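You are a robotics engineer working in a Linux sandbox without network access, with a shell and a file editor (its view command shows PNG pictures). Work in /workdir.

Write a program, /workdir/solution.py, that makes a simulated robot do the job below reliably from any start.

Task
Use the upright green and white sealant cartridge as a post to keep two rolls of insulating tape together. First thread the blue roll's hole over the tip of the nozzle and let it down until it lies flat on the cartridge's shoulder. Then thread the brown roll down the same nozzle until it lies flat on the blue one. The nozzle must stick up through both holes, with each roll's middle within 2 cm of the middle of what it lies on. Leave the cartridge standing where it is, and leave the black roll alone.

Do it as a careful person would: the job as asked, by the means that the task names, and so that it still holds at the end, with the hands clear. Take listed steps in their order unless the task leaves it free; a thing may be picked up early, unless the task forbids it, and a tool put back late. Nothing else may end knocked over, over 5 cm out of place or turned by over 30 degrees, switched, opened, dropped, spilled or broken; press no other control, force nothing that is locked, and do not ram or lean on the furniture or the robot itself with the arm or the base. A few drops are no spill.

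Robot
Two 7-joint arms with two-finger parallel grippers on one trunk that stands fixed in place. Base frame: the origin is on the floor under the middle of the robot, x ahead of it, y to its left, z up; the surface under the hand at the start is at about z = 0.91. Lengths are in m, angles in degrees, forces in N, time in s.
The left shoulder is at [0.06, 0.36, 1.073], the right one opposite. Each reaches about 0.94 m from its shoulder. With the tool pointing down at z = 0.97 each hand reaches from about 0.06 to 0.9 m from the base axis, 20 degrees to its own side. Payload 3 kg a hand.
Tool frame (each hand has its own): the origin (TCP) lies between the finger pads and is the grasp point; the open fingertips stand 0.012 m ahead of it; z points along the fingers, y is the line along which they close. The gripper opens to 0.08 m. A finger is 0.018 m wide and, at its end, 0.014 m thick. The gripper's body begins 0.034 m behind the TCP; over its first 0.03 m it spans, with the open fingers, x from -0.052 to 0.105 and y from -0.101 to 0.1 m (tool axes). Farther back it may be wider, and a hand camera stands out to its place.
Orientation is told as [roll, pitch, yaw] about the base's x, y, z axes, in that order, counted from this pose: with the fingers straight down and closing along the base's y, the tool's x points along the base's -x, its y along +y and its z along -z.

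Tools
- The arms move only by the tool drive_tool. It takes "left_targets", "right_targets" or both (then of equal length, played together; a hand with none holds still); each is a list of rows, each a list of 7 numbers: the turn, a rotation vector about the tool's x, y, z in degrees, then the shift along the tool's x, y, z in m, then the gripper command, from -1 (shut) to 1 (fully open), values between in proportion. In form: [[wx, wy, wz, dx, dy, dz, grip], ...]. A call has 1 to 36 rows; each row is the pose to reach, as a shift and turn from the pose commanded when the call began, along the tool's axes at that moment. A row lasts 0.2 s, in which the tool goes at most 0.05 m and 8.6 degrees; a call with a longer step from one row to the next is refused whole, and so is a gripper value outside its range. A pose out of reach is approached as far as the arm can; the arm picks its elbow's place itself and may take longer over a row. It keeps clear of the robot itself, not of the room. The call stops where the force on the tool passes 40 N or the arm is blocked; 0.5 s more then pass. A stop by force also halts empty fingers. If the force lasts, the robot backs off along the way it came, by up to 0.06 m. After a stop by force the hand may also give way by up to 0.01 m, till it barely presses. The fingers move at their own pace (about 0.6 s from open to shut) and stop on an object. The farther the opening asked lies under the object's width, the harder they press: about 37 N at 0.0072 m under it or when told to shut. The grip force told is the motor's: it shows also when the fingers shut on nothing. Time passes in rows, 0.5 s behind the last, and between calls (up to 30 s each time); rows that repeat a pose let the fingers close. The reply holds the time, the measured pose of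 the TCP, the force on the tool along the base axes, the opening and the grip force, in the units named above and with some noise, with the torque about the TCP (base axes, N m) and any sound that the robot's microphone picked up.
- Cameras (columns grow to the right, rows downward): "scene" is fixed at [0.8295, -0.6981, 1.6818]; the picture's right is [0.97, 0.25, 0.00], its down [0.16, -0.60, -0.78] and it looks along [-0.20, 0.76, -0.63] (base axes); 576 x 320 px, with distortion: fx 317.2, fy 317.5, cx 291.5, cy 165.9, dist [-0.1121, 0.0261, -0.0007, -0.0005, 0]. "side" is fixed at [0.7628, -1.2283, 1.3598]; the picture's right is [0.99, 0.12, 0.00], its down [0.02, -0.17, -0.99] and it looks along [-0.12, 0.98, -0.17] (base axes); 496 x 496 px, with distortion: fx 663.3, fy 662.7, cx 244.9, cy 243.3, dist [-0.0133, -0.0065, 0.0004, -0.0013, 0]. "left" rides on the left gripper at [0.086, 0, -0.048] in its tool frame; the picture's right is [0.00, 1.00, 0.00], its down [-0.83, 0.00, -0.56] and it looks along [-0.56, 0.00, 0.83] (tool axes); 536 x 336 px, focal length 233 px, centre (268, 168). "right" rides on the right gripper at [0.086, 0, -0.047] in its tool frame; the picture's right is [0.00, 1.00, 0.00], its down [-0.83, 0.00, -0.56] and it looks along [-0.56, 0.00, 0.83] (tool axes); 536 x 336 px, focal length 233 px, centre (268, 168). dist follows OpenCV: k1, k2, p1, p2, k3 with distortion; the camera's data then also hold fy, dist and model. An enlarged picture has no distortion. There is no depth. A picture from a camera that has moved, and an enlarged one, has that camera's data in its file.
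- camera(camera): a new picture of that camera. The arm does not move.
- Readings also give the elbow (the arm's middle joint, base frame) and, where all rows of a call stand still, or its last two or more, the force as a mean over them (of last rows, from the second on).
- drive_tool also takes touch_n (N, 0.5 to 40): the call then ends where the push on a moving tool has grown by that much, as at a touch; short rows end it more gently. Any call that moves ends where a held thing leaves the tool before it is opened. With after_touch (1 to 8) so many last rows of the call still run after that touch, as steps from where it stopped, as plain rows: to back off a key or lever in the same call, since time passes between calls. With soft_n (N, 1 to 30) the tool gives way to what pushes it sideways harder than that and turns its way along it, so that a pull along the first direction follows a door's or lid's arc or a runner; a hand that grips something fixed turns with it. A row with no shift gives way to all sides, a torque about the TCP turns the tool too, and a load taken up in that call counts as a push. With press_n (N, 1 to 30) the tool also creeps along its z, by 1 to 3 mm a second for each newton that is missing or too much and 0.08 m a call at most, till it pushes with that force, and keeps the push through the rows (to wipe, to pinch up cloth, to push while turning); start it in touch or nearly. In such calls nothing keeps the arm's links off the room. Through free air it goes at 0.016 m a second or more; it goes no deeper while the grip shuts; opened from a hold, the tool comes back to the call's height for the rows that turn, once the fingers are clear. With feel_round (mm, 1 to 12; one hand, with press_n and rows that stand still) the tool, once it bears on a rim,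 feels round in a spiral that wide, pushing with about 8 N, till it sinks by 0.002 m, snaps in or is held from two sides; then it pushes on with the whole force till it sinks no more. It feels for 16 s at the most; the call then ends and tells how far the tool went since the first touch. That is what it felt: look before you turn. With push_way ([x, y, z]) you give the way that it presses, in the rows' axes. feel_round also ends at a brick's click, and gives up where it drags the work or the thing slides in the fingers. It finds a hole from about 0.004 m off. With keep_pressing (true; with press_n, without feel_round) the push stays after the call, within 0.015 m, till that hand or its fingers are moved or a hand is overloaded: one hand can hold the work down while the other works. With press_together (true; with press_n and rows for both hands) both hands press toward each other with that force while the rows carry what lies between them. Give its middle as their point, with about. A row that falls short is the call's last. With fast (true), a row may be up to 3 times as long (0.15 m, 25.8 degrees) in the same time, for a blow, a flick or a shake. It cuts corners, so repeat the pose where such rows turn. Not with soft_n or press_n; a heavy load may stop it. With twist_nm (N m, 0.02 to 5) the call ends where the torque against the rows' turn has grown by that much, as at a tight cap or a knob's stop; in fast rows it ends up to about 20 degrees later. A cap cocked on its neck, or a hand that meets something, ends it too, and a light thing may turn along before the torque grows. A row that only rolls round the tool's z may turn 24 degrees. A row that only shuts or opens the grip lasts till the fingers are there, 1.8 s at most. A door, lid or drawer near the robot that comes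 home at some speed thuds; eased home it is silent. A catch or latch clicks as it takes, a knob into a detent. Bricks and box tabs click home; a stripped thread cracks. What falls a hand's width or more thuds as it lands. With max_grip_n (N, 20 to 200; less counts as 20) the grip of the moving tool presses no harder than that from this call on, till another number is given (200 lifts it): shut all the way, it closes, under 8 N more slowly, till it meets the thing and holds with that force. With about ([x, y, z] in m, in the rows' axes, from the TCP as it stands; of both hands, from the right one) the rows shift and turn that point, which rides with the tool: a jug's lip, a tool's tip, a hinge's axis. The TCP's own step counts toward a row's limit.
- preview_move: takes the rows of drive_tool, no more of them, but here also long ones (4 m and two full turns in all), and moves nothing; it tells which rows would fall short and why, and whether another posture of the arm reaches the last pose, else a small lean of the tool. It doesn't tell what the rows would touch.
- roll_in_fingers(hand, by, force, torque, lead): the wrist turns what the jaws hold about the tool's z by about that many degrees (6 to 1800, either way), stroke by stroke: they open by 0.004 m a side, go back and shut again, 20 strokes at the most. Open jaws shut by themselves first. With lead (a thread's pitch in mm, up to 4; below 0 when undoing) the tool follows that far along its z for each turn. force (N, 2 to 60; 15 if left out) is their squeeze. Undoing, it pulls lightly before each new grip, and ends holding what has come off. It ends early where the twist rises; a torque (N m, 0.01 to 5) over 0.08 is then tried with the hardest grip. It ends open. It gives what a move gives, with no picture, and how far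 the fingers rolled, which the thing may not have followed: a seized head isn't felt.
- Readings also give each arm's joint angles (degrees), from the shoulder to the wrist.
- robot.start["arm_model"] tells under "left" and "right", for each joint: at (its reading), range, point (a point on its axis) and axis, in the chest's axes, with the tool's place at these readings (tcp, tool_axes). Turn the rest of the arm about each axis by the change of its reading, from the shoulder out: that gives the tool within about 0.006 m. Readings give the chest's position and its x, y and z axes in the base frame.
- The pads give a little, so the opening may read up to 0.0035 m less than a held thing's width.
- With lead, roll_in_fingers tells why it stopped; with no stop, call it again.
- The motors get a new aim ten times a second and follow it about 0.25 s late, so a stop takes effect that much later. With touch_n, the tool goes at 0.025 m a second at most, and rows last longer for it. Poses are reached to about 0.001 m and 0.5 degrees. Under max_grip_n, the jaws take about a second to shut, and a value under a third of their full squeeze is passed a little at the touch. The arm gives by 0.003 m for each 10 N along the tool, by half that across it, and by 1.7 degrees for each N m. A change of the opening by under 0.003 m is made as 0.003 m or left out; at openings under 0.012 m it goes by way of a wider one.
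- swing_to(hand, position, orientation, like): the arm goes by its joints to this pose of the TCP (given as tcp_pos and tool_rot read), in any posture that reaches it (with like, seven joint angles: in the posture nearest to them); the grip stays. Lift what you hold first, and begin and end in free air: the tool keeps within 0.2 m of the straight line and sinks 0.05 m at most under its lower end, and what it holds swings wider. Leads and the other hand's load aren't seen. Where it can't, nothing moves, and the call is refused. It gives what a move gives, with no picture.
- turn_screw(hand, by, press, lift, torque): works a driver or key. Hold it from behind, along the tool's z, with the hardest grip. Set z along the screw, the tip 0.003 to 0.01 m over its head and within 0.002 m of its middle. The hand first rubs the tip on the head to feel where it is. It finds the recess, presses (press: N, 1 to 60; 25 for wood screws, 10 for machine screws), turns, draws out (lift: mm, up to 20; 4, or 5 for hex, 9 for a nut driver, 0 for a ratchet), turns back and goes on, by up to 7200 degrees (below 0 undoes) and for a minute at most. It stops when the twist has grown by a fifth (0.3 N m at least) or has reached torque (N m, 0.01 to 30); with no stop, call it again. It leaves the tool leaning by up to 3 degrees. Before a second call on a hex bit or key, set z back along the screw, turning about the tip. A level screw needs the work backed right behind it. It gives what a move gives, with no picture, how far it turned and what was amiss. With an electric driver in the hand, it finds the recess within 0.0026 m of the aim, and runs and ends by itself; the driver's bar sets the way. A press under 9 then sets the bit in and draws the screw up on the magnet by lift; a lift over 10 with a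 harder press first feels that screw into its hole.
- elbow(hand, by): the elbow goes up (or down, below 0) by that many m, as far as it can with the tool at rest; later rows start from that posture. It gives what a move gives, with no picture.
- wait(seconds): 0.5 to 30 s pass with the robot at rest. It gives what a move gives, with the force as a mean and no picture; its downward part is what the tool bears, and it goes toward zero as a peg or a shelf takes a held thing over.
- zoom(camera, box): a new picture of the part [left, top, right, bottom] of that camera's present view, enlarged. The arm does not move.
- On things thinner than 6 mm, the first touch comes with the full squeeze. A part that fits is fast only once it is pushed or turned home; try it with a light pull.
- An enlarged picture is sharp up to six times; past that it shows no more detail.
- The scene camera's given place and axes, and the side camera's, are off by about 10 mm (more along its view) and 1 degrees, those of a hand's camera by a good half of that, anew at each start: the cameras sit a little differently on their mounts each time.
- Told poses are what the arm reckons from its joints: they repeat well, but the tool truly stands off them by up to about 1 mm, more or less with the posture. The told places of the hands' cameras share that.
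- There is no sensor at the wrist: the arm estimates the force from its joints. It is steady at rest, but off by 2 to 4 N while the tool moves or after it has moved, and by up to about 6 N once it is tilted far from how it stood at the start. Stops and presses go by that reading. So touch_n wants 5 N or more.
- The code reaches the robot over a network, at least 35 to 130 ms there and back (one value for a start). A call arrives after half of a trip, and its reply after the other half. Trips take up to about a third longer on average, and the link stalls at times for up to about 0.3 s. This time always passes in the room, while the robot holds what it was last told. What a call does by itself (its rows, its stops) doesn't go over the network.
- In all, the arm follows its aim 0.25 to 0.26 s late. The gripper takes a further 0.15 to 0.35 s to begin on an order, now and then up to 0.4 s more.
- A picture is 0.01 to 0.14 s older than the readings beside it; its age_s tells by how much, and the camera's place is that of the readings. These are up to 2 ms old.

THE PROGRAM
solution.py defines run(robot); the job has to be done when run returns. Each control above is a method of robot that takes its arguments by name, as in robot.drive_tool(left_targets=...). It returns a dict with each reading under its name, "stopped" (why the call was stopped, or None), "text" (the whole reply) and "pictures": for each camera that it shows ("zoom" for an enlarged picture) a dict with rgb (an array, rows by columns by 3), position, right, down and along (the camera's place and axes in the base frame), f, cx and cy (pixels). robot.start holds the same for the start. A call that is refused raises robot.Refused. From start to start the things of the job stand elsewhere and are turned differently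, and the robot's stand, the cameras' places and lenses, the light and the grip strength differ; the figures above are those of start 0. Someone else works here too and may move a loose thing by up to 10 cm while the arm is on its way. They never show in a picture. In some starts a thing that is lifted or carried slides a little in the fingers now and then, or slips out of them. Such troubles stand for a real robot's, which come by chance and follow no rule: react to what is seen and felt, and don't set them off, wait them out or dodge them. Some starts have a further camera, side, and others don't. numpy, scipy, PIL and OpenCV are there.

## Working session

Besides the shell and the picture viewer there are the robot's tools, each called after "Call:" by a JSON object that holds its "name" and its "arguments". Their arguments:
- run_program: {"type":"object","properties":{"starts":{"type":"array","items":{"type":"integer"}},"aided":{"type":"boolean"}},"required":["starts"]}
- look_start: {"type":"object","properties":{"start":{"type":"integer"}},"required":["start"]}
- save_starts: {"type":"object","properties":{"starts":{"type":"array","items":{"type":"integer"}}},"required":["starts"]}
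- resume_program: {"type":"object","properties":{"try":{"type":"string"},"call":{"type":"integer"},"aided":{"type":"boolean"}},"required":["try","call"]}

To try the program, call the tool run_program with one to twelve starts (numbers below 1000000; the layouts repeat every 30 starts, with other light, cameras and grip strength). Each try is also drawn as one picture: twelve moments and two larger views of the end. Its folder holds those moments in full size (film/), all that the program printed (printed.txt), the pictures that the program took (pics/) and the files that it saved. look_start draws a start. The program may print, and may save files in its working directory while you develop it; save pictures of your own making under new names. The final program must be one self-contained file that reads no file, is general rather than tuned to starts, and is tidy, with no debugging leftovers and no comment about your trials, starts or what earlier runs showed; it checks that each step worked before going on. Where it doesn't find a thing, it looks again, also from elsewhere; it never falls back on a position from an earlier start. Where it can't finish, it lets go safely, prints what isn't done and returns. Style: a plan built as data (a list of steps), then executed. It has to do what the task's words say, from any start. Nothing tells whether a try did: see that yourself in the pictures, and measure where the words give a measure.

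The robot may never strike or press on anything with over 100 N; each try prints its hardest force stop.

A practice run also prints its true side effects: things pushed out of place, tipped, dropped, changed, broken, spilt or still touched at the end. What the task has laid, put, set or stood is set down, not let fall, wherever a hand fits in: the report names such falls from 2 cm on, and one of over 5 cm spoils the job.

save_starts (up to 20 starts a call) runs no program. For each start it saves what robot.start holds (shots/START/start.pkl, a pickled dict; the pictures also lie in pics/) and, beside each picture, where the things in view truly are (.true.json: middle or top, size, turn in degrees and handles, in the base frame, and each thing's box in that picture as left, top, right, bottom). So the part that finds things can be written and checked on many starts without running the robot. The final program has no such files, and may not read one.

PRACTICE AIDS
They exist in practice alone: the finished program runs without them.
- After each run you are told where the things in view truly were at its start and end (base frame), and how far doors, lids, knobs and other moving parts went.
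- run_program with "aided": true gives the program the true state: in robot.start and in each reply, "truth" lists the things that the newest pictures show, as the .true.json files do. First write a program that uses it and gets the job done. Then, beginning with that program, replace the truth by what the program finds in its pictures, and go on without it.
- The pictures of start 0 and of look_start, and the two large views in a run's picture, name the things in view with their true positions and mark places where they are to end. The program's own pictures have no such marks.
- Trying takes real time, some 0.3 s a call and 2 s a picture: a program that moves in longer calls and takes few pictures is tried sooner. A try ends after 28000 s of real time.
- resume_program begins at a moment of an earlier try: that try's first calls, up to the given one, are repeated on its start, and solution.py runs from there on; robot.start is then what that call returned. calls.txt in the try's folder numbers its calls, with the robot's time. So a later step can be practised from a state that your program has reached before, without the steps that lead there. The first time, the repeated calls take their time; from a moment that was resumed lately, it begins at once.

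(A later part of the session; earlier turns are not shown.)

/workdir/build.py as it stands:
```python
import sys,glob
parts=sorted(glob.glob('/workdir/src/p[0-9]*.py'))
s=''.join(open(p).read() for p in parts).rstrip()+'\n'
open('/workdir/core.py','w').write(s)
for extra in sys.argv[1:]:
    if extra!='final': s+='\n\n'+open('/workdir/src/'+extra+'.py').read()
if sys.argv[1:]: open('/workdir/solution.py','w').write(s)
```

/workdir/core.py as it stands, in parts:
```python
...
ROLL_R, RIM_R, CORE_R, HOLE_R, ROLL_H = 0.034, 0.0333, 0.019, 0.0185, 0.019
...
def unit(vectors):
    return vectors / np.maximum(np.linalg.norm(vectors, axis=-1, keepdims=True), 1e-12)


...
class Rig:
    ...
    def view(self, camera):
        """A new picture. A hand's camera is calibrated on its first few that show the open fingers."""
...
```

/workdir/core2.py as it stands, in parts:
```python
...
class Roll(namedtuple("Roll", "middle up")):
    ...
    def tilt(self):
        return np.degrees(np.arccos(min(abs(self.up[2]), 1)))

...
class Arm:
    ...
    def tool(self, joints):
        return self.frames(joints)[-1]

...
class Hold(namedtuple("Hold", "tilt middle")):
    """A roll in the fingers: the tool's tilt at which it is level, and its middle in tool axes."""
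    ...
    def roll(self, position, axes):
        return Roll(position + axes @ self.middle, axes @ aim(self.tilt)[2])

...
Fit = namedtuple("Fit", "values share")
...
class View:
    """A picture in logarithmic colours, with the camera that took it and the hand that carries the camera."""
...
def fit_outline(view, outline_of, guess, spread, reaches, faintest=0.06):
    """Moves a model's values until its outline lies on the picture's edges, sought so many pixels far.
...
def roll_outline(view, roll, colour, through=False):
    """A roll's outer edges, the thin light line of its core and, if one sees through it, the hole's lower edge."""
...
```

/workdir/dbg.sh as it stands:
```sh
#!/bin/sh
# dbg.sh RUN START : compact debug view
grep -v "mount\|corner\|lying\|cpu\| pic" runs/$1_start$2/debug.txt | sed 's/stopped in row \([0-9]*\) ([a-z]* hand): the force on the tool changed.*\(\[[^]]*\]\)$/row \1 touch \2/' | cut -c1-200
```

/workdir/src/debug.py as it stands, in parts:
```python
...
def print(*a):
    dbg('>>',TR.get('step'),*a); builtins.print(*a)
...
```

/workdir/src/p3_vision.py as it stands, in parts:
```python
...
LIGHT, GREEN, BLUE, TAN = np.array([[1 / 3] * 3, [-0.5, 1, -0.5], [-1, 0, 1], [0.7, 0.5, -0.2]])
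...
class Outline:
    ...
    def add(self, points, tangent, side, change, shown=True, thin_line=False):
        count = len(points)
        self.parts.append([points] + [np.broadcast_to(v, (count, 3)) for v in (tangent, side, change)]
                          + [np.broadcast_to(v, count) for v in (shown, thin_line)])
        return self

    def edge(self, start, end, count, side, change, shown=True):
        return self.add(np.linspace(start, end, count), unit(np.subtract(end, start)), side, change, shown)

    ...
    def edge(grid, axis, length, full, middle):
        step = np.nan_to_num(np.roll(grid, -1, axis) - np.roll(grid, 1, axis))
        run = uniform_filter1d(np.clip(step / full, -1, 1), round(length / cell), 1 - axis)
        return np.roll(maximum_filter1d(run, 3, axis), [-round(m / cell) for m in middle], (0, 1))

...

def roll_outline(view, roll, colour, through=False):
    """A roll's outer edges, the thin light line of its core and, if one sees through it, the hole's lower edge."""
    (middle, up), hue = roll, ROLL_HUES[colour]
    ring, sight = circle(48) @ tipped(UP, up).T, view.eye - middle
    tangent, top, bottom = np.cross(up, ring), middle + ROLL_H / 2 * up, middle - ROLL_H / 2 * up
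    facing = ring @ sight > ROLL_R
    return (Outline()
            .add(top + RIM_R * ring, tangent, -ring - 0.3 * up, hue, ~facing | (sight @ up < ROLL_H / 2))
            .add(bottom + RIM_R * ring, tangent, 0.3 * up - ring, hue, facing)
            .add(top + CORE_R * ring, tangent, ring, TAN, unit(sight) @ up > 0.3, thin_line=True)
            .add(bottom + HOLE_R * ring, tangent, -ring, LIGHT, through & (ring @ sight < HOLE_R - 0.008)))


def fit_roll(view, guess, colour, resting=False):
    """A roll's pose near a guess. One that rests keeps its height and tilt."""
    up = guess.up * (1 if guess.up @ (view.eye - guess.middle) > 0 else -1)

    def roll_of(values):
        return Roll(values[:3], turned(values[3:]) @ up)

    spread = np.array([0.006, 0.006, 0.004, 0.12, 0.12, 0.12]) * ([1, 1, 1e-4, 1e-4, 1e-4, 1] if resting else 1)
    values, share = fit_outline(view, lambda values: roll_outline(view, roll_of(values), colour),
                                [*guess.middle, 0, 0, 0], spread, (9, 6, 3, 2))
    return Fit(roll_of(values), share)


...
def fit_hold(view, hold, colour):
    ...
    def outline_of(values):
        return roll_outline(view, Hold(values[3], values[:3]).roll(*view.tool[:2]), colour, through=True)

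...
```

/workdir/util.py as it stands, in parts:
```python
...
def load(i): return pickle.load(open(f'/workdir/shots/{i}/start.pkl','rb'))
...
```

View /workdir/runs/019_start1/film.png

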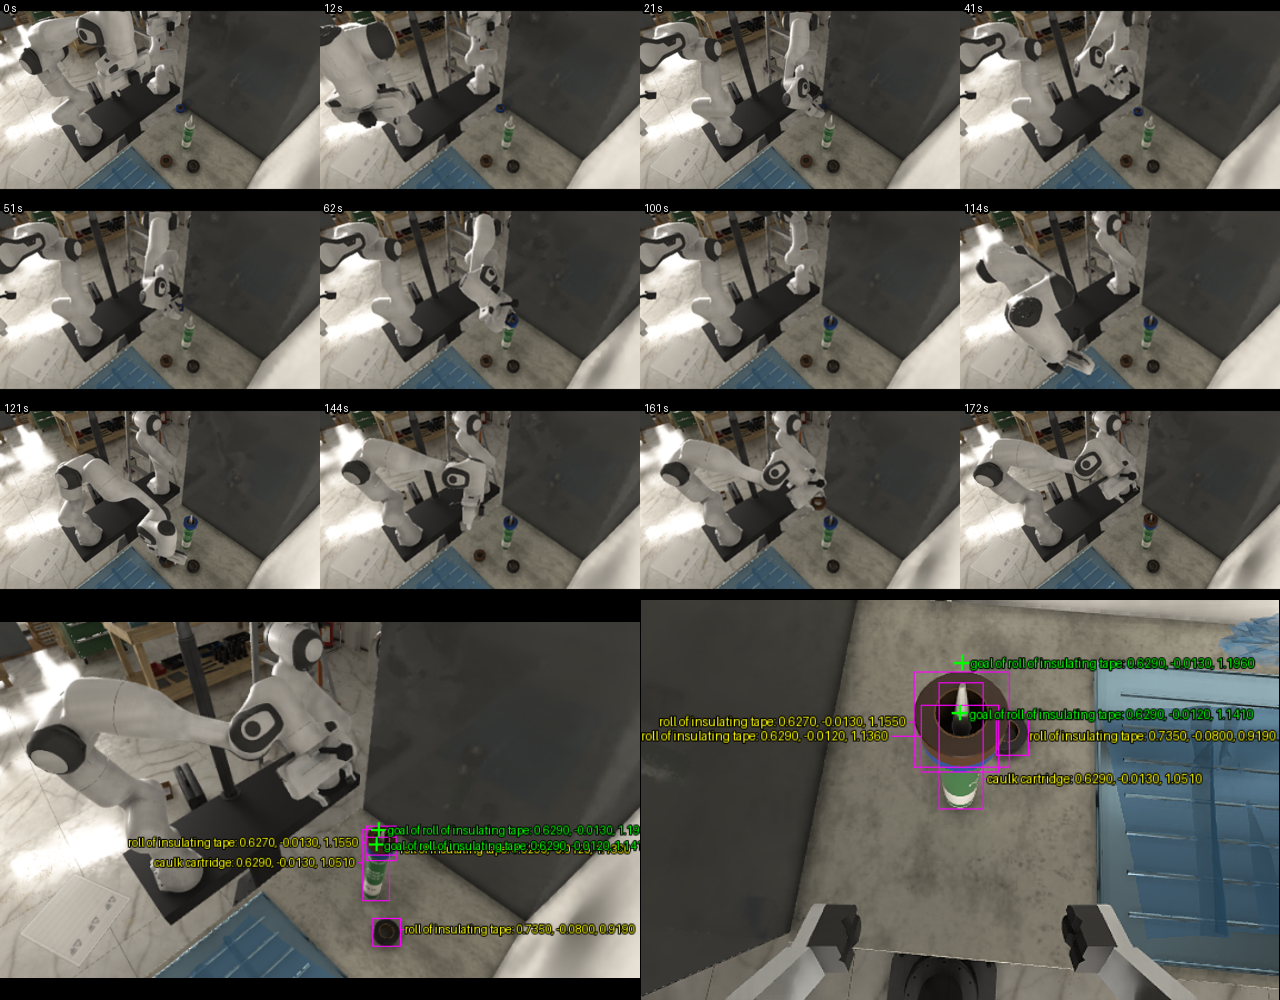

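```bash
cd /workdir; for s in 1 2; do echo == $s; ./dbg.sh 019 $s; done
```

```text
== 1
     cart 0.54 [-9.6 -2.6]
     cart 0.58 [-0.6 -3. ]
     cart 0.74 [ 9.  11.6]
PLAN l52 cost 14.1 75>28 post n=9 foot [  9.  -18.2] lean 0 entry [ 54.1  -2.    3.6 111.5 -37.3 107.2 -46.5]
     roll blue [-2.1  1.6  0.5] 0/0
     cart 0.46 [-3.7  2.9]
     cart 0.46 [-3.7  2.9]
     roll blue [-0.8  1.4  0.5] 0/0
     roll blue [-0.4  1.2  0.5] 0/0
     cart 0.73 [-0.5 -2.9]
  grip 0.056 t=24.8 w 66.1 F 37.5 z 926.3 [ 0.  -1.4 -4.3] [ 0.1 -1.4 -4.3] gap 19.0
     HOLD 0.96 [ 2.2 -0.  -6.7] 51.6 err [-0.3  1.2 -0.8] 0/0
   STOP carry 27.5 drive_tool stopped in row 5 (left hand): the held thing left the tool; the commanded pose is now the measured one [ 0.1 -1.4 -5.3]
>> carry Setback: the blue roll slipped out of the fingers
  grip 0.080 t=28.9 w 80.2 F 0.1 z 960.8 [ 0.1 -1.4 -5.3] [ 0.  -1.  -5.2] gap 57.9
     search blue 0.92 [-0.8  2.9  0.5] 0/0
     roll blue [-0.8  2.9  0.5] 0/0
     cart 0.66 [-3.2  2.5]
PLAN l52 cost 12.8 65>25 post n=9 foot [  9.  -18.2] lean 0 entry [ 43.1  -4.3  17.9 114.7 -39.6 102.2 -51.3]
     roll blue [-1.5  2.7  0.5] 0/0
     cart 0.50 [-3.7  2.2]
     roll blue [-0.7  1.4  0.5] 0/0
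     roll blue [-0.   1.1  0.5] 0/0
     cart 0.70 [-0.6 -2.8]
  grip 0.056 t=49.7 w 66.9 F 37.3 z 925.7 [-0.2 -2.6 -3.8] [-0.2 -2.6 -3.8] gap 22.6
     HOLD 0.93 [ 2.9 -0.1 -7.2] 51.4 err [-0.3  1.6 -0.5] 1/1
     HOLD 0.91 [ 2.7 -0.8 -6.6] 51.3 err [ 1.   0.7 -1.4] 0/0
     cart 0.76 [-0.2  0.4]
     HOLD 0.90 [ 2.8 -1.  -7.1] 51.2 err [ 1.   0.2 -1.9] 0/1
     nozzle 0.93 [1.3 1.2]
     HOLD 0.92 [ 2.8 -0.5 -6.5] 50.8 err [ 1.3  0.3 -1. ] 0/1
  grip 0.080 t=64.8 w 79.8 F 0.1 z 1142.3 [ 0.1  1.1 -3.9] [ 0.1  1.1 -3.4] gap 15.3
     roll blue [ 1.6  1.9 -1.6] 1/0
     cart 0.64 [2.3 3.4]
ACCEPT? blue [-0.7 -1.4 -1.6] tilt 1.2
PLAN r0 cost 7.7 112>112 RELAY [ 52.3 -16.1  91.9] n=7 foot [0.  3.5] lean 0 entry [ 49.5   6.4 -30.8  98.    3.3  76.6  85.6]
     roll brown [-0.1 -0.2  0.5] 0/0
     roll brown [-0.4  0.1  0.5] 0/0
     roll brown [-0.7  0.2  0.5] 0/0
     cart 0.72 [-0.4 -3. ]
  grip 0.056 t=124.3 w 67.3 F 37.4 z 922.6 [-0.7 -1.   0.8] [-0.7 -1.1  0.8] gap 18.9
     HOLD 0.44 [-1.4  0.6 -3.2] 0.3 err [-0.3 -0.5  0.3] 0/0
   STOP carry 126.9 drive_tool stopped in row 4 (right hand): the held thing left the tool; the commanded pose is now the measured one [ 1.  -0.1  1.3]
>> carry Setback: the brown roll slipped out of the fingers
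  grip 0.080 t=128.3 w 80.2 F 0.1 z 957.0 [ 1.  -0.1  1.3] [0.2 0.1 0.9] gap 37.7
     search brown 0.96 [-0.7 -0.9  0.5] 0/0
     roll brown [-0.7 -0.9  0.5] 0/0
     cart 0.52 [ 0.1 -0.1]
PLAN r52 cost 16.0 -40>5 post n=9 foot [  9.  -20.1] lean 0 entry [ 74.7 -13.7 -24.  126.5 -59.5  78.4 -68.8]
     roll brown [ 0.7 -0.7  0.5] 0/0
     cart 0.62 [2.  0.9]
     roll brown [ 0.  -0.7  0.5] 0/0
     cart 0.82 [-0.6 -0.6]
     roll brown [-0.3 -0.8  0.5] 0/0
     cart 0.70 [-0.  -2.6]
   dls dev approach [ 57.8  12.4 -27.2 134.  -77.2  42.9 -47.5] [ 4.1  0.5 -4.3  0.1  0.7 -0.9 -0.2]
  grip 0.056 t=154.5 w 67.3 F 37.3 z 924.8 [2.  0.4 4.2] [1.5 0.8 3.5] gap 10.0
     HOLD 0.93 [ 2.7 -0.2 -4.6] 51.7 err [-0.2 -0.8  0.4] 1/1
     HOLD 0.87 [ 2.6 -0.5 -4.3] 52.1 err [-0.1 -0.5  0.6] 1/1
     cart 0.53 [ 0.  -0.5]
     HOLD 0.84 [ 2.2 -0.2 -5.2] 52.5 err [-0.8 -0.6  0.6] 0/0
     nozzle 0.90 [-0.3  0.1]
     HOLD 0.87 [ 3.  -0.1 -5.1] 46.2 err [0.5 0.1 0.9] 6/0
  grip 0.080 t=169.0 w 80.2 F 0.1 z 1162.6 [4.6 0.5 8.2] [3.2 0.  2.3] gap 16.5
     roll brown [ 0.   0.2 -0.6] 0/0
     cart 0.50 [1.2 0.8]
ACCEPT? brown [-3.2 -0.7 -0.6] tilt 0.2
>> inspect Done: both rolls lie on the cartridge, with the nozzle through their holes.
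== 2
     cart 0.90 [-2.1  2.6]
     cart 0.70 [0.7 1.7]
     cart 0.85 [24.8  2.5]
PLAN l56 cost 18.2 108>95 post n=9 foot [  9.  -18.2] lean 0 entry [ 37.2  -6.9 -14.2 117.9 -42.8 107.9 -47.5]
     roll blue [ 2.1 -0.2  0.5] 0/0
     cart 0.64 [ 1.1 -2.1]
     roll blue [ 0.8 -0.3  0.5] 0/0
     cart 0.55 [ 0.3 -1.2]
     roll blue [ 0.3 -0.6  0.5] 0/0
     cart 0.53 [ 0.5 -1.7]
  grip 0.056 t=24.3 w 67.0 F 30.7 z 929.4 [ 1.2 -0.3 -0.5] [ 1.1 -0.3 -0.6] gap 23.7
     HOLD 0.96 [ 2.4  0.3 -9.9] 55.8 err [-0.1 -0.1  0. ] 0/0
     HOLD 0.99 [ 2.5  0.1 -9.5] 55.7 err [-0.5  0.   0.6] 1/1
     cart 0.68 [-0.7 -0.6]
     HOLD 0.98 [ 1.7  0.5 -9.4] 56.0 err [-0.5 -0.9  0.7] 1/0
     nozzle 1.00 [ 0.7 -0.8]
     HOLD 0.88 [ 2.3  0.4 -9.8] 56.1 err [ 0.1 -0.8  0.1] 0/0
  grip 0.080 t=38.7 w 80.0 F 0.0 z 1146.3 [-2.8  0.5 -1. ] [-2.8  0.3 -0.9] gap 17.0
     roll blue [ 0.3 -0.9 -0.5] 1/1
     cart 0.63 [2.2 0.6]
ACCEPT? blue [-0.9 -3.5 -0.5] tilt 1.4
PLAN l52 cost 15.6 -168>102 post n=9 foot [  9.  -20.1] lean 0 entry [ 12.  -12.3   1.6 121.   23.4 118.3  28.1]
     roll brown [-0.3  3.4  0.5] 0/0
     cart 0.62 [-0.7  4. ]
     roll brown [0.2 1.5 0.5] 0/0
     roll brown [0.1 1.1 0.5] 0/0
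     cart 0.52 [0.9 3.2]
  grip 0.056 t=58.5 w 66.8 F 31.1 z 925.3 [ 2.  -2.   0.5] [ 1.8 -2.1  0.6] gap 20.2
     HOLD 0.93 [ 2.8 -0.9 -5.6] 51.8 err [-0.1  0.7  0.5] 0/0
     HOLD 0.95 [ 2.1  0.6 -5.7] 51.5 err [-0.2 -0.2  0.8] 0/0
     cart 0.67 [-0.9 -0.6]
     HOLD 0.77 [ 2.4  0.4 -5.6] 51.3 err [-0.7 -0.2  0.5] 1/0
     nozzle 0.97 [ 0.6 -0.2]
     HOLD 0.68 [ 2.8  0.4 -7.5] 42.8 err [-1.   0.8 -1. ] 8/0
>> set_down Setback: the way on is not clear
   STOP set_down 85.3 drive_tool row 9 touch [ 0.7  0.1 -0.3]
  grip 0.080 t=86.5 w 80.0 F 0.1 z 930.1 [ 0.7  0.1 -0.3] [ 0.5  0.  -0.4] gap 22.0
PLAN l52 cost 15.2 -167>102 post n=9 foot [  9.  -20.1] lean 0 entry [-15.2 -13.6  26.4 120.1  25.8 121.4  23.8]
     roll brown [0.1 3.9 0.5] 0/0
     roll brown [0.4 1.8 0.5] 0/0
     roll brown [0.4 1.5 0.5] 0/0
     cart 0.52 [1.  2.7]
  grip 0.056 t=104.0 w 66.0 F 31.1 z 925.9 [ 1.8 -1.6  1.4] [ 2.2 -2.   0.8] gap 20.3
     HOLD 0.93 [ 3.3 -1.  -6.3] 52.0 err [0.4 0.8 0.5] 0/1
     HOLD 0.96 [ 3.4  0.4 -5.7] 52.0 err [-0.3 -0.7  0.3] 0/0
     cart 0.73 [-1.  -0.7]
     HOLD 0.81 [  3.1   0.2 -13.3] 53.1 err [-0.  -0.7  0.7] 1/1
     nozzle 1.00 [ 0.6 -0.1]
     HOLD 0.71 [  2.1   0.3 -13.8] 45.3 err [-0.6  1.2 -0.2] 8/0
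  grip 0.080 t=119.8 w 79.6 F 0.1 z 1171.5 [-0.9  0.5  4.4] [-1.6 -0.9 -0.1] gap 1.8
     roll brown [ 0.4 -0.9  0. ] 2/2
     cart 0.49 [2.1 1.5]
ACCEPT? brown [ 2.8 -5.7  0. ] tilt 2.0
>> inspect Done: both rolls lie on the cartridge, with the nozzle through their holes.
```

```bash
cd /workdir && cat b2.sh; cat show.py; cat > t_hold.py <<'EOF'
import pickle,glob,sys
from core2 import *
import core2
np.set_printoptions(precision=1,suppress=True,linewidth=200)
def truth(e,roll):
    T=[(np.array(t['centre']),t['tilt']) for t in e['truth'] if 'roll of ins' in t['name']]
    return min(T,key=lambda t:np.linalg.norm(t[0]-roll.middle))
def fh(view,hold,colour,through,spread,reaches):
    def outline_of(values):
        return roll_outline(view, Hold(values[3], values[:3]).roll(*view.tool[:2]), colour, through=through)
    values, share = fit_outline(view, outline_of, [*hold.middle, hold.tilt], spread, reaches)
    return Fit(Hold(values[3], values[:3]), share)
for d in sorted(sum((glob.glob('runs/%s_*'%a) for a in sys.argv[1:]),[])):
    for k,e in enumerate(pickle.load(open(d+'/log.pkl','rb'))):
        if e['held'] and e['tool'] and e['truth']:
            v=View(e['picture'],e['tool'],e['mount']); out=[]
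            for through in (True,False):
                h,s=fh(v,Hold(*e['hold']),e['held'],through,(0.004, 0.001, 0.004, 5),(14,8,4,2)); r=h.roll(*v.tool[:2]); t=truth(e,r)
                out.append('%.2f %s %.1f %.0f/%d'%(s,(r.middle-t[0])*1000,h.tilt,r.tilt(),t[1]))
            print(d[5:],k,e['step'],e['held'],' | '.join(out))
EOF
sh b2.sh; OMP_NUM_THREADS=1 python3 t_hold.py 019
```

```text
cat src/p[0-3]*.py > core2.py
import pickle,sys,numpy as np,cv2,glob
run=sys.argv[1]; L=pickle.load(open(glob.glob(f'/workdir/runs/{run}*/log.pkl')[-1],'rb'))
ims=[]
for k in map(int,sys.argv[2:]):
    im=cv2.resize(L[k]['picture']['rgb'],(536,336))[...,::-1].copy(); cv2.putText(im,f"{k} {L[k]['step']}",(4,16),0,.5,(0,255,255),1); ims.append(im)
n=3 if len(ims)>4 else 2
while len(ims)%n: ims.append(ims[0]*0)
cv2.imwrite('/workdir/v/show.png',np.vstack([np.hstack(ims[i:i+n]) for i in range(0,len(ims),n)]))
019_start0 7 carry blue 0.92 [ 0.6 -0.  -0.6] 52.3 1/1 | 0.90 [ 0.7  0.1 -0.6] 50.7 1/1
019_start0 8 thread blue 0.92 [ 0.3 -0.9 -0.3] 52.0 0/0 | 0.89 [ 0.5 -0.9 -0.2] 50.8 1/0
019_start0 9 thread blue 0.92 [ 0.8 -0.1 -1.1] 52.1 9/9 | 0.86 [ 0.9  0.  -1.1] 51.3 10/9
019_start0 10 set_down blue 0.92 [-0.  -0.5 -1.2] 52.5 0/0 | 0.91 [ 0.1 -0.5 -1.2] 51.2 1/0
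019_start0 16 carry brown 0.95 [ 1.5 -0.6  0.5] 51.4 1/1 | 0.91 [ 1.5 -0.6  0.5] 51.0 1/1
019_start0 17 thread brown 0.92 [ 0.8 -0.7 -0.2] 51.2 0/0 | 0.88 [ 0.9 -0.7 -0.2] 50.2 1/0
019_start0 18 thread brown 0.69 [ 0.8 -0.1 -0.1] 52.1 8/9 | 0.83 [ 0.9 -0.  -0.1] 50.8 9/9
019_start0 19 set_down brown 0.71 [ 0.3 -0.1  0.2] 46.5 6/1 | 0.91 [-0.1 -0.3 -0.1] 50.7 2/1
019_start1 7 carry blue 0.96 [-0.3  1.2 -0.8] 51.6 0/0 | 0.98 [-0.2  1.3 -0.9] 50.5 1/0
019_start1 13 carry blue 0.93 [-0.3  1.6 -0.5] 51.4 1/1 | 0.92 [-0.3  1.7 -0.6] 50.8 1/1
019_start1 14 thread blue 0.91 [ 1.   0.7 -1.4] 51.3 0/0 | 0.88 [ 1.   0.7 -1.5] 50.8 1/0
019_start1 15 thread blue 0.90 [ 1.   0.2 -1.9] 51.2 0/1 | 0.85 [ 1.1  0.3 -2. ] 51.0 0/1
019_start1 16 set_down blue 0.92 [ 1.3  0.3 -1. ] 50.8 0/1 | 0.89 [ 1.3  0.3 -1. ] 50.6 0/1
019_start1 22 carry brown 0.44 [-0.3 -0.5  0.3] 0.3 0/0 | 0.55 [-0.3 -0.5  0.1] -0.5 1/0
019_start1 28 carry brown 0.93 [-0.2 -0.8  0.4] 51.7 1/1 | 0.89 [-0.2 -0.8  0.4] 51.5 1/1
019_start1 29 thread brown 0.87 [-0.1 -0.5  0.6] 52.1 1/1 | 0.81 [-0.1 -0.5  0.5] 51.6 0/1
019_start1 30 thread brown 0.84 [-0.8 -0.6  0.6] 52.5 0/0 | 0.84 [-0.8 -0.6  0.6] 52.6 0/0
019_start1 31 set_down brown 0.87 [0.5 0.1 0.9] 46.2 6/0 | 0.91 [-0.2  0.   0.3] 52.4 0/0
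019_start2 6 carry blue 0.96 [-0.1 -0.1  0. ] 55.8 0/0 | 0.93 [-0.2 -0.  -0.1] 55.1 1/0
019_start2 7 thread blue 0.99 [-0.5  0.   0.6] 55.7 1/1 | 0.97 [-0.6  0.2  0.4] 54.6 2/1
019_start2 8 thread blue 0.98 [-0.5 -0.9  0.7] 56.0 1/0 | 0.92 [-0.6 -0.8  0.4] 54.6 1/0
019_start2 9 set_down blue 0.88 [ 0.1 -0.8  0.1] 56.1 0/0 | 0.91 [ 0.1 -0.6 -0.3] 54.6 1/0
019_start2 15 carry brown 0.93 [-0.1  0.7  0.5] 51.8 0/0 | 0.87 [-0.   0.6  0.5] 51.9 0/0
019_start2 16 thread brown 0.95 [-0.2 -0.2  0.8] 51.5 0/0 | 0.92 [-0.3 -0.2  0.8] 50.9 1/0
019_start2 17 thread brown 0.77 [-0.7 -0.2  0.5] 51.3 1/0 | 0.76 [-0.8 -0.1  0.1] 50.5 1/0
019_start2 18 set_down brown 0.68 [-1.   0.8 -1. ] 42.8 8/0 | 0.89 [-0.6 -0.5  0.2] 50.5 1/0
019_start2 23 carry brown 0.93 [0.4 0.8 0.5] 52.0 0/1 | 0.89 [0.4 0.8 0.5] 52.2 0/1
019_start2 24 thread brown 0.96 [-0.3 -0.7  0.3] 52.0 0/0 | 0.91 [-0.4 -0.7  0.2] 51.4 0/0
019_start2 25 thread brown 0.81 [-0.  -0.7  0.7] 53.1 1/1 | 0.88 [-0.2 -0.6  0.5] 51.8 0/1
019_start2 26 set_down brown 0.71 [-0.6  1.2 -0.2] 45.3 8/0 | 0.95 [-0.3  0.1  0.5] 52.6 1/0
019_start3 6 carry blue 0.85 [-0.2 -0.   0.9] 52.1 1/0 | 0.82 [-0.3  0.1  0.8] 50.9 1/0
019_start3 7 thread blue 0.92 [-0.   0.2  0.1] 52.0 0/0 | 0.85 [-0.   0.3  0.1] 50.6 2/0
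019_start3 8 thread blue 0.77 [-0.8 -0.3  1. ] 52.0 0/0 | 0.66 [-0.9 -0.2  1.1] 51.1 1/0
019_start3 9 set_down blue 0.91 [-0.4  0.1  1.1] 51.7 0/0 | 0.90 [-0.4  0.3  0.7] 50.2 2/0
019_start3 15 carry brown 0.86 [-0.7  0.2  0.6] 52.0 0/1 | 0.80 [-0.7  0.1  0.7] 52.1 0/1
019_start3 16 thread brown 0.89 [-0.1  0.6  0.6] 51.8 0/0 | 0.85 [-0.1  0.7  0.6] 51.2 1/0
019_start3 17 thread brown 0.76 [-0.4 -0.3  0.6] 51.7 0/0 | 0.77 [-0.3 -0.2  0.5] 50.7 1/0
019_start3 18 set_down brown 0.71 [ 0.3  0.2 -0.5] 47.8 4/0 | 0.88 [ 0.2 -0.2  0.2] 50.4 1/0
```

```bash
cd /workdir && python3 - <<'EOF'
p='src/p3_vision.py'; s=open(p).read()
s=s.replace('''def roll_outline(view, roll, colour, through=False):
    """A roll's outer edges, the thin light line of its core and, if one sees through it, the hole's lower edge."""''','''def roll_outline(view, roll, colour):
    """A roll's outer edges and the thin light line of its core."""''')
s=s.replace('''unit(sight) @ up > 0.3, thin_line=True)
            .add(bottom + HOLE_R * ring, tangent, -ring, LIGHT, through & (ring @ sight < HOLE_R - 0.008)))''','''unit(sight) @ up > 0.3, thin_line=True))''')
s=s.replace(', colour, through=True)',', colour)')
open(p,'w').write(s)
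EOF
grep -n through src/p3_vision.py; python3 build.py debug
```

```text
(no output)
```

Call:
{"name": "run_program", "arguments": {"starts": [4,5,6,7,8,9,10,11,12,13,14,15], "aided": true}}

```text
start 4: the program ran to its end; ended at 150 s after 116 calls; force stops 0; side effects: none; picture: runs/020_start4/film.png
truly, at the start (base frame, m): roll of insulating tape middle [0.79, 0.189, 0.919], turned -65.0 degrees; caulk cartridge middle [0.938, 0.186, 1.051], turned 87.0 degrees; roll of insulating tape middle [0.784, -0.071, 0.919], turned -51.0 degrees
truly, at the end (base frame, m): roll of insulating tape middle [0.938, 0.186, 1.136], turned -88.0 degrees; caulk cartridge middle [0.938, 0.186, 1.051], turned 87.0 degrees; roll of insulating tape middle [0.938, 0.187, 1.155], turned -8.0 degrees; roll of insulating tape middle [0.903, 0.02, 0.919], turned -90.0 degrees
Setback: the brown roll slipped out of the fingers
Setback: the brown roll slipped out of the fingers
Setback: the brown roll slipped out of the fingers
Setback: the brown roll slipped out of the fingers
Done: both rolls lie on the cartridge, with the nozzle through their holes.

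start 5: the program ran to its end; ended at 75 s after 52 calls; force stops 0; side effects: none; picture: runs/020_start5/film.png
truly, at the start (base frame, m): roll of insulating tape middle [0.706, 0.114, 0.919], turned -157.0 degrees; caulk cartridge middle [0.811, 0.144, 1.051], turned -95.0 degrees; roll of insulating tape middle [0.56, -0.006, 0.919], turned 128.0 degrees
truly, at the end (base frame, m): roll of insulating tape middle [0.812, 0.143, 1.136], turned -164.0 degrees; caulk cartridge middle [0.811, 0.144, 1.051], turned -95.0 degrees; roll of insulating tape middle [0.811, 0.144, 1.155], turned 125.0 degrees; roll of insulating tape middle [0.759, -0.08, 0.919], turned -90.0 degrees
Done: both rolls lie on the cartridge, with the nozzle through their holes.

start 6: the program ran to its end; ended at 217 s after 96 calls; force stops 0; side effects: none; picture: runs/020_start6/film.png
truly, at the start (base frame, m): roll of insulating tape middle [0.881, 0.048, 0.919], turned 33.0 degrees; caulk cartridge middle [0.671, -0.04, 1.051], turned 56.0 degrees; roll of insulating tape middle [0.591, -0.183, 0.919], turned 89.0 degrees
truly, at the end (base frame, m): roll of insulating tape middle [0.671, -0.04, 1.136], turned 11.0 degrees; caulk cartridge middle [0.671, -0.04, 1.051], turned 56.0 degrees; roll of insulating tape middle [0.67, -0.039, 1.155], turned 146.0 degrees
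Setback: the blue roll lies differently now
Setback: the blue roll lies differently now
Done: both rolls lie on the cartridge, with the nozzle through their holes.

start 7: the program ran to its end; ended at 89 s after 70 calls; force stops 0; side effects: none; picture: runs/020_start7/film.png
truly, at the start (base frame, m): roll of insulating tape middle [0.419, -0.05, 0.919], turned -179.0 degrees; caulk cartridge middle [0.917, -0.196, 1.051], turned 3.0 degrees; roll of insulating tape middle [0.543, -0.292, 0.919], turned 44.0 degrees
truly, at the end (base frame, m): roll of insulating tape middle [0.914, -0.195, 1.136], turned 154.0 degrees; caulk cartridge middle [0.917, -0.196, 1.051], turned 3.0 degrees; roll of insulating tape middle [0.913, -0.195, 1.155], turned 97.0 degrees; roll of insulating tape middle [0.843, -0.23, 0.919], turned -90.0 degrees
Setback: the blue roll slipped out of the fingers
Done: both rolls lie on the cartridge, with the nozzle through their holes.

start 8: the program ran to its end; ended at 70 s after 53 calls; force stops 0; side effects: none; picture: runs/020_start8/film.png
truly, at the start (base frame, m): roll of insulating tape middle [0.85, 0.312, 0.919], turned -94.0 degrees; caulk cartridge middle [0.793, 0.425, 1.051], turned -116.0 degrees; roll of insulating tape middle [0.722, 0.209, 0.919], turned -22.0 degrees
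truly, at the end (base frame, m): roll of insulating tape middle [0.793, 0.424, 1.136], turned -77.0 degrees; caulk cartridge middle [0.793, 0.425, 1.051], turned -116.0 degrees; roll of insulating tape middle [0.793, 0.424, 1.155], turned -15.0 degrees; roll of insulating tape middle [0.851, 0.17, 0.919], turned -90.0 degrees
Done: both rolls lie on the cartridge, with the nozzle through their holes.

start 9: the program ran to its end; ended at 95 s after 66 calls; force stops 0; side effects: none; picture: runs/020_start9/film.png
truly, at the start (base frame, m): roll of insulating tape middle [0.637, 0.02, 0.919], turned -85.0 degrees; caulk cartridge middle [0.728, 0.146, 1.051], turned 123.0 degrees; roll of insulating tape middle [0.465, -0.068, 0.919], turned -41.0 degrees
truly, at the end (base frame, m): roll of insulating tape middle [0.729, 0.147, 1.136], turned -72.0 degrees; caulk cartridge middle [0.728, 0.146, 1.051], turned 123.0 degrees; roll of insulating tape middle [0.728, 0.146, 1.155], turned -20.0 degrees; roll of insulating tape middle [0.7, -0.116, 0.919], turned -90.0 degrees
Setback: the brown roll slipped out of the fingers
Done: both rolls lie on the cartridge, with the nozzle through their holes.

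start 10: the program ran to its end; ended at 72 s after 51 calls; force stops 0; side effects: none; picture: runs/020_start10/film.png
truly, at the start (base frame, m): roll of insulating tape middle [0.695, 0.1, 0.919], turned 134.0 degrees; caulk cartridge middle [0.827, -0.068, 1.051], turned 34.0 degrees; roll of insulating tape middle [0.721, -0.028, 0.919], turned -142.0 degrees
truly, at the end (base frame, m): roll of insulating tape middle [0.827, -0.068, 1.136], turned 122.0 degrees; caulk cartridge middle [0.827, -0.068, 1.051], turned 34.0 degrees; roll of insulating tape middle [0.827, -0.067, 1.155], turned -139.0 degrees; roll of insulating tape middle [0.95, -0.09, 0.919], turned -90.0 degrees
Done: both rolls lie on the cartridge, with the nozzle through their holes.

start 11: the program ran to its end; ended at 68 s after 55 calls; force stops 0; side effects: none; picture: runs/020_start11/film.png
truly, at the start (base frame, m): roll of insulating tape middle [0.792, 0.141, 0.919], turned 95.0 degrees; caulk cartridge middle [0.895, 0.278, 1.051], turned 143.0 degrees; roll of insulating tape middle [0.655, 0.097, 0.919], turned 127.0 degrees
truly, at the end (base frame, m): roll of insulating tape middle [0.894, 0.277, 1.136], turned 100.0 degrees; caulk cartridge middle [0.895, 0.278, 1.051], turned 143.0 degrees; roll of insulating tape middle [0.892, 0.275, 1.155], turned 112.0 degrees; roll of insulating tape middle [0.958, 0.02, 0.919], turned -90.0 degrees
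Done: both rolls lie on the cartridge, with the nozzle through their holes.

start 12: the program ran to its end; ended at 200 s after 182 calls; force stops 0; side effects: none; picture: runs/020_start12/film.png
truly, at the start (base frame, m): roll of insulating tape middle [0.636, -0.149, 0.919], turned 157.0 degrees; caulk cartridge middle [0.793, -0.255, 1.051], turned -64.0 degrees; roll of insulating tape middle [0.587, -0.277, 0.919], turned -158.0 degrees
truly, at the end (base frame, m): roll of insulating tape middle [0.636, -0.149, 0.919], turned 157.0 degrees; caulk cartridge middle [0.793, -0.255, 1.051], turned -64.0 degrees; roll of insulating tape middle [0.587, -0.277, 0.919], turned -158.0 degrees; roll of insulating tape middle [0.628, -0.458, 0.919], turned -135.0 degrees
Setback: the blue roll is not where it was
Setback: the blue roll is not where it was
Setback: the blue roll is not where it was
Setback: the blue roll is not where it was
Setback: the blue roll is not where it was
Setback: the blue roll is not where it was
Setback: the blue roll is not where it was
Setback: the blue roll is not where it was
Setback: the blue roll is not where it was
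Setback: the blue roll is not where it was
Setback: the blue roll is not where it was
Setback: the blue roll is not where it was
Setback: the blue roll is not where it was
Setback: the blue roll is not where it was
Setback: the blue roll is not where it was
Setback: the blue roll is not where it was
Not done: thread the blue roll onto the nozzle; thread the brown roll onto the blue one

start 13: the program ran to its end; ended at 68 s after 49 calls; force stops 0; side effects: none; picture: runs/020_start13/film.png
truly, at the start (base frame, m): roll of insulating tape middle [0.712, -0.064, 0.919], turned -117.0 degrees; caulk cartridge middle [0.697, 0.033, 1.051], turned -36.0 degrees; roll of insulating tape middle [0.48, -0.111, 0.919], turned 147.0 degrees
truly, at the end (base frame, m): roll of insulating tape middle [0.697, 0.032, 1.136], turned -95.0 degrees; caulk cartridge middle [0.697, 0.033, 1.051], turned -36.0 degrees; roll of insulating tape middle [0.698, 0.031, 1.155], turned 105.0 degrees; roll of insulating tape middle [0.739, -0.18, 0.919], turned -90.0 degrees
Done: both rolls lie on the cartridge, with the nozzle through their holes.

start 14: the program ran to its end; ended at 68 s after 53 calls; force stops 0; side effects: none; picture: runs/020_start14/film.png
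truly, at the start (base frame, m): roll of insulating tape middle [0.711, 0.189, 0.919], turned 116.0 degrees; caulk cartridge middle [0.862, 0.117, 1.051], turned 3.0 degrees; roll of insulating tape middle [0.809, -0.12, 0.919], turned 158.0 degrees
truly, at the end (base frame, m): roll of insulating tape middle [0.862, 0.117, 1.136], turned 88.0 degrees; caulk cartridge middle [0.862, 0.117, 1.051], turned 3.0 degrees; roll of insulating tape middle [0.861, 0.117, 1.155], turned -155.0 degrees; roll of insulating tape middle [0.85, 0.013, 0.919], turned -90.0 degrees
Done: both rolls lie on the cartridge, with the nozzle through their holes.

start 15: the program ran to its end; ended at 134 s after 106 calls; force stops 0; side effects: none; picture: runs/020_start15/film.png
truly, at the start (base frame, m): roll of insulating tape middle [0.635, 0.081, 0.919], turned -152.0 degrees; caulk cartridge middle [0.891, 0.14, 1.051], turned 113.0 degrees; roll of insulating tape middle [0.528, -0.139, 0.919], turned 172.0 degrees
truly, at the end (base frame, m): roll of insulating tape middle [0.891, 0.139, 1.136], turned 161.0 degrees; caulk cartridge middle [0.891, 0.14, 1.051], turned 113.0 degrees; roll of insulating tape middle [0.891, 0.14, 1.155], turned -120.0 degrees; roll of insulating tape middle [0.878, -0.03, 0.919], turned -90.0 degrees
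Setback: the blue roll does not sit properly in the fingers
Setback: the blue roll slipped out of the fingers
Setback: the blue roll slipped out of the fingers
Done: both rolls lie on the cartridge, with the nozzle through their holes.
```

```bash
cd /workdir; head -42 runs/020_start12/debug.txt | cut -c1-200; python3 show.py 020_start12 3 4 5 6
```

```text
 pic0 scene survey t=0.0
     mount 0.85 [ 3.1 -5.2 -3.2  4. ]
 pic1 right survey t=0.0
     mount 0.90 [ 3.8 -3.1  4.   5. ]
 pic2 left survey t=0.0
     corner 0.74 [625.8 -50.3 -44.8] gaps [346.3  21.5]
     corner 0.89 [651.2 -60.9 -45.1] gaps [371.7  31. ]
     cart 0.86 [-13.8   1.3]
     corner 0.43 [643.  -67.4 -45.2] gaps [376.8  34.5]
     lying black 0.98 @[ 616.  -456.   919.5] 0 brown 0.96 [-10.8   0.9   0.5] 0/0 blue 0.93 [-10.7  -0.4   0.5] 0/0
     cart 0.89 [4.5 0.8]
     corner 0.99 [651.8 -60.1 -45. ] gaps [364.7  34.4]
     lying brown 0.97 [ 4.6 -1.4  0.5] 0/0 black 1.00 @[ 632.9 -460.   919.5] 0 blue 1.00 [ 5.  -1.1  0.5] 0/0
     cart 0.68 [ 9.3 35.7]
PLAN r52 cost 15.6 92>48 post n=9 foot [  9.  -18.2] lean 0 entry [ 45.1  12.3 -54.8 102.4  60.2  89.4  65.7]
     mount 1.00 [ 2.9 -5.  -2.6  2.8]
 pic3 right approach t=12.7
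     roll blue [-0.1 -2.7  0.5] 0/0
     cart 0.79 [-0.1 -0.5]
     corner 0.91 [647.9 -64.  -45. ] gaps [367.   32.8]
     lying brown 1.00 [ 0.  -3.   0.5] 0/0 blue 0.95 [-0.1 -2.7  0.5] 0/0
     mount 1.00 [ 2.6 -5.1 -2.5  2.1]
 pic4 right approach t=15.2
     roll blue [ 0.  -1.6  0.5] 0/0
     corner 1.00 [648.2 -63.7 -45. ] gaps [367.   33.4]
     lying blue 0.99 [ 0.  -1.6  0.5] 0/0
     mount 1.00 [ 2.7 -4.9 -2.7  2.5]
 pic5 right approach t=16.6
     search blue 0.00 @[  82.7 -629.7  944. ] 90
     roll blue unseen
     corner 1.00 [648.5 -63.4 -44.9] gaps [367.  34.]
     lying blue 1.00 [-0.2 -1.   0.5] 0/0
 pic6 scene approach t=16.6
     cart 0.69 [4.2 0.2]
>> approach Setback: the blue roll is not where it was
  grip 0.080 t=18.0 w 80.0 F 0.1 z 954.2 [ 0.4 -0.9  2.4] [ 0.3 -1.   2.4] gap 27.1
     mount 0.98 [ 2.5 -5.  -2.7  3. ]
 pic7 right find t=21.5
     search blue 0.96 [-0.4 -2.8  0.5] 0/0
     roll blue [-0.4 -2.8  0.5] 0/0
     cart 0.77 [-0.9 -0.2]
     corner 0.90 [647.2 -64.7 -44.9] gaps [367.8  32.6]
```

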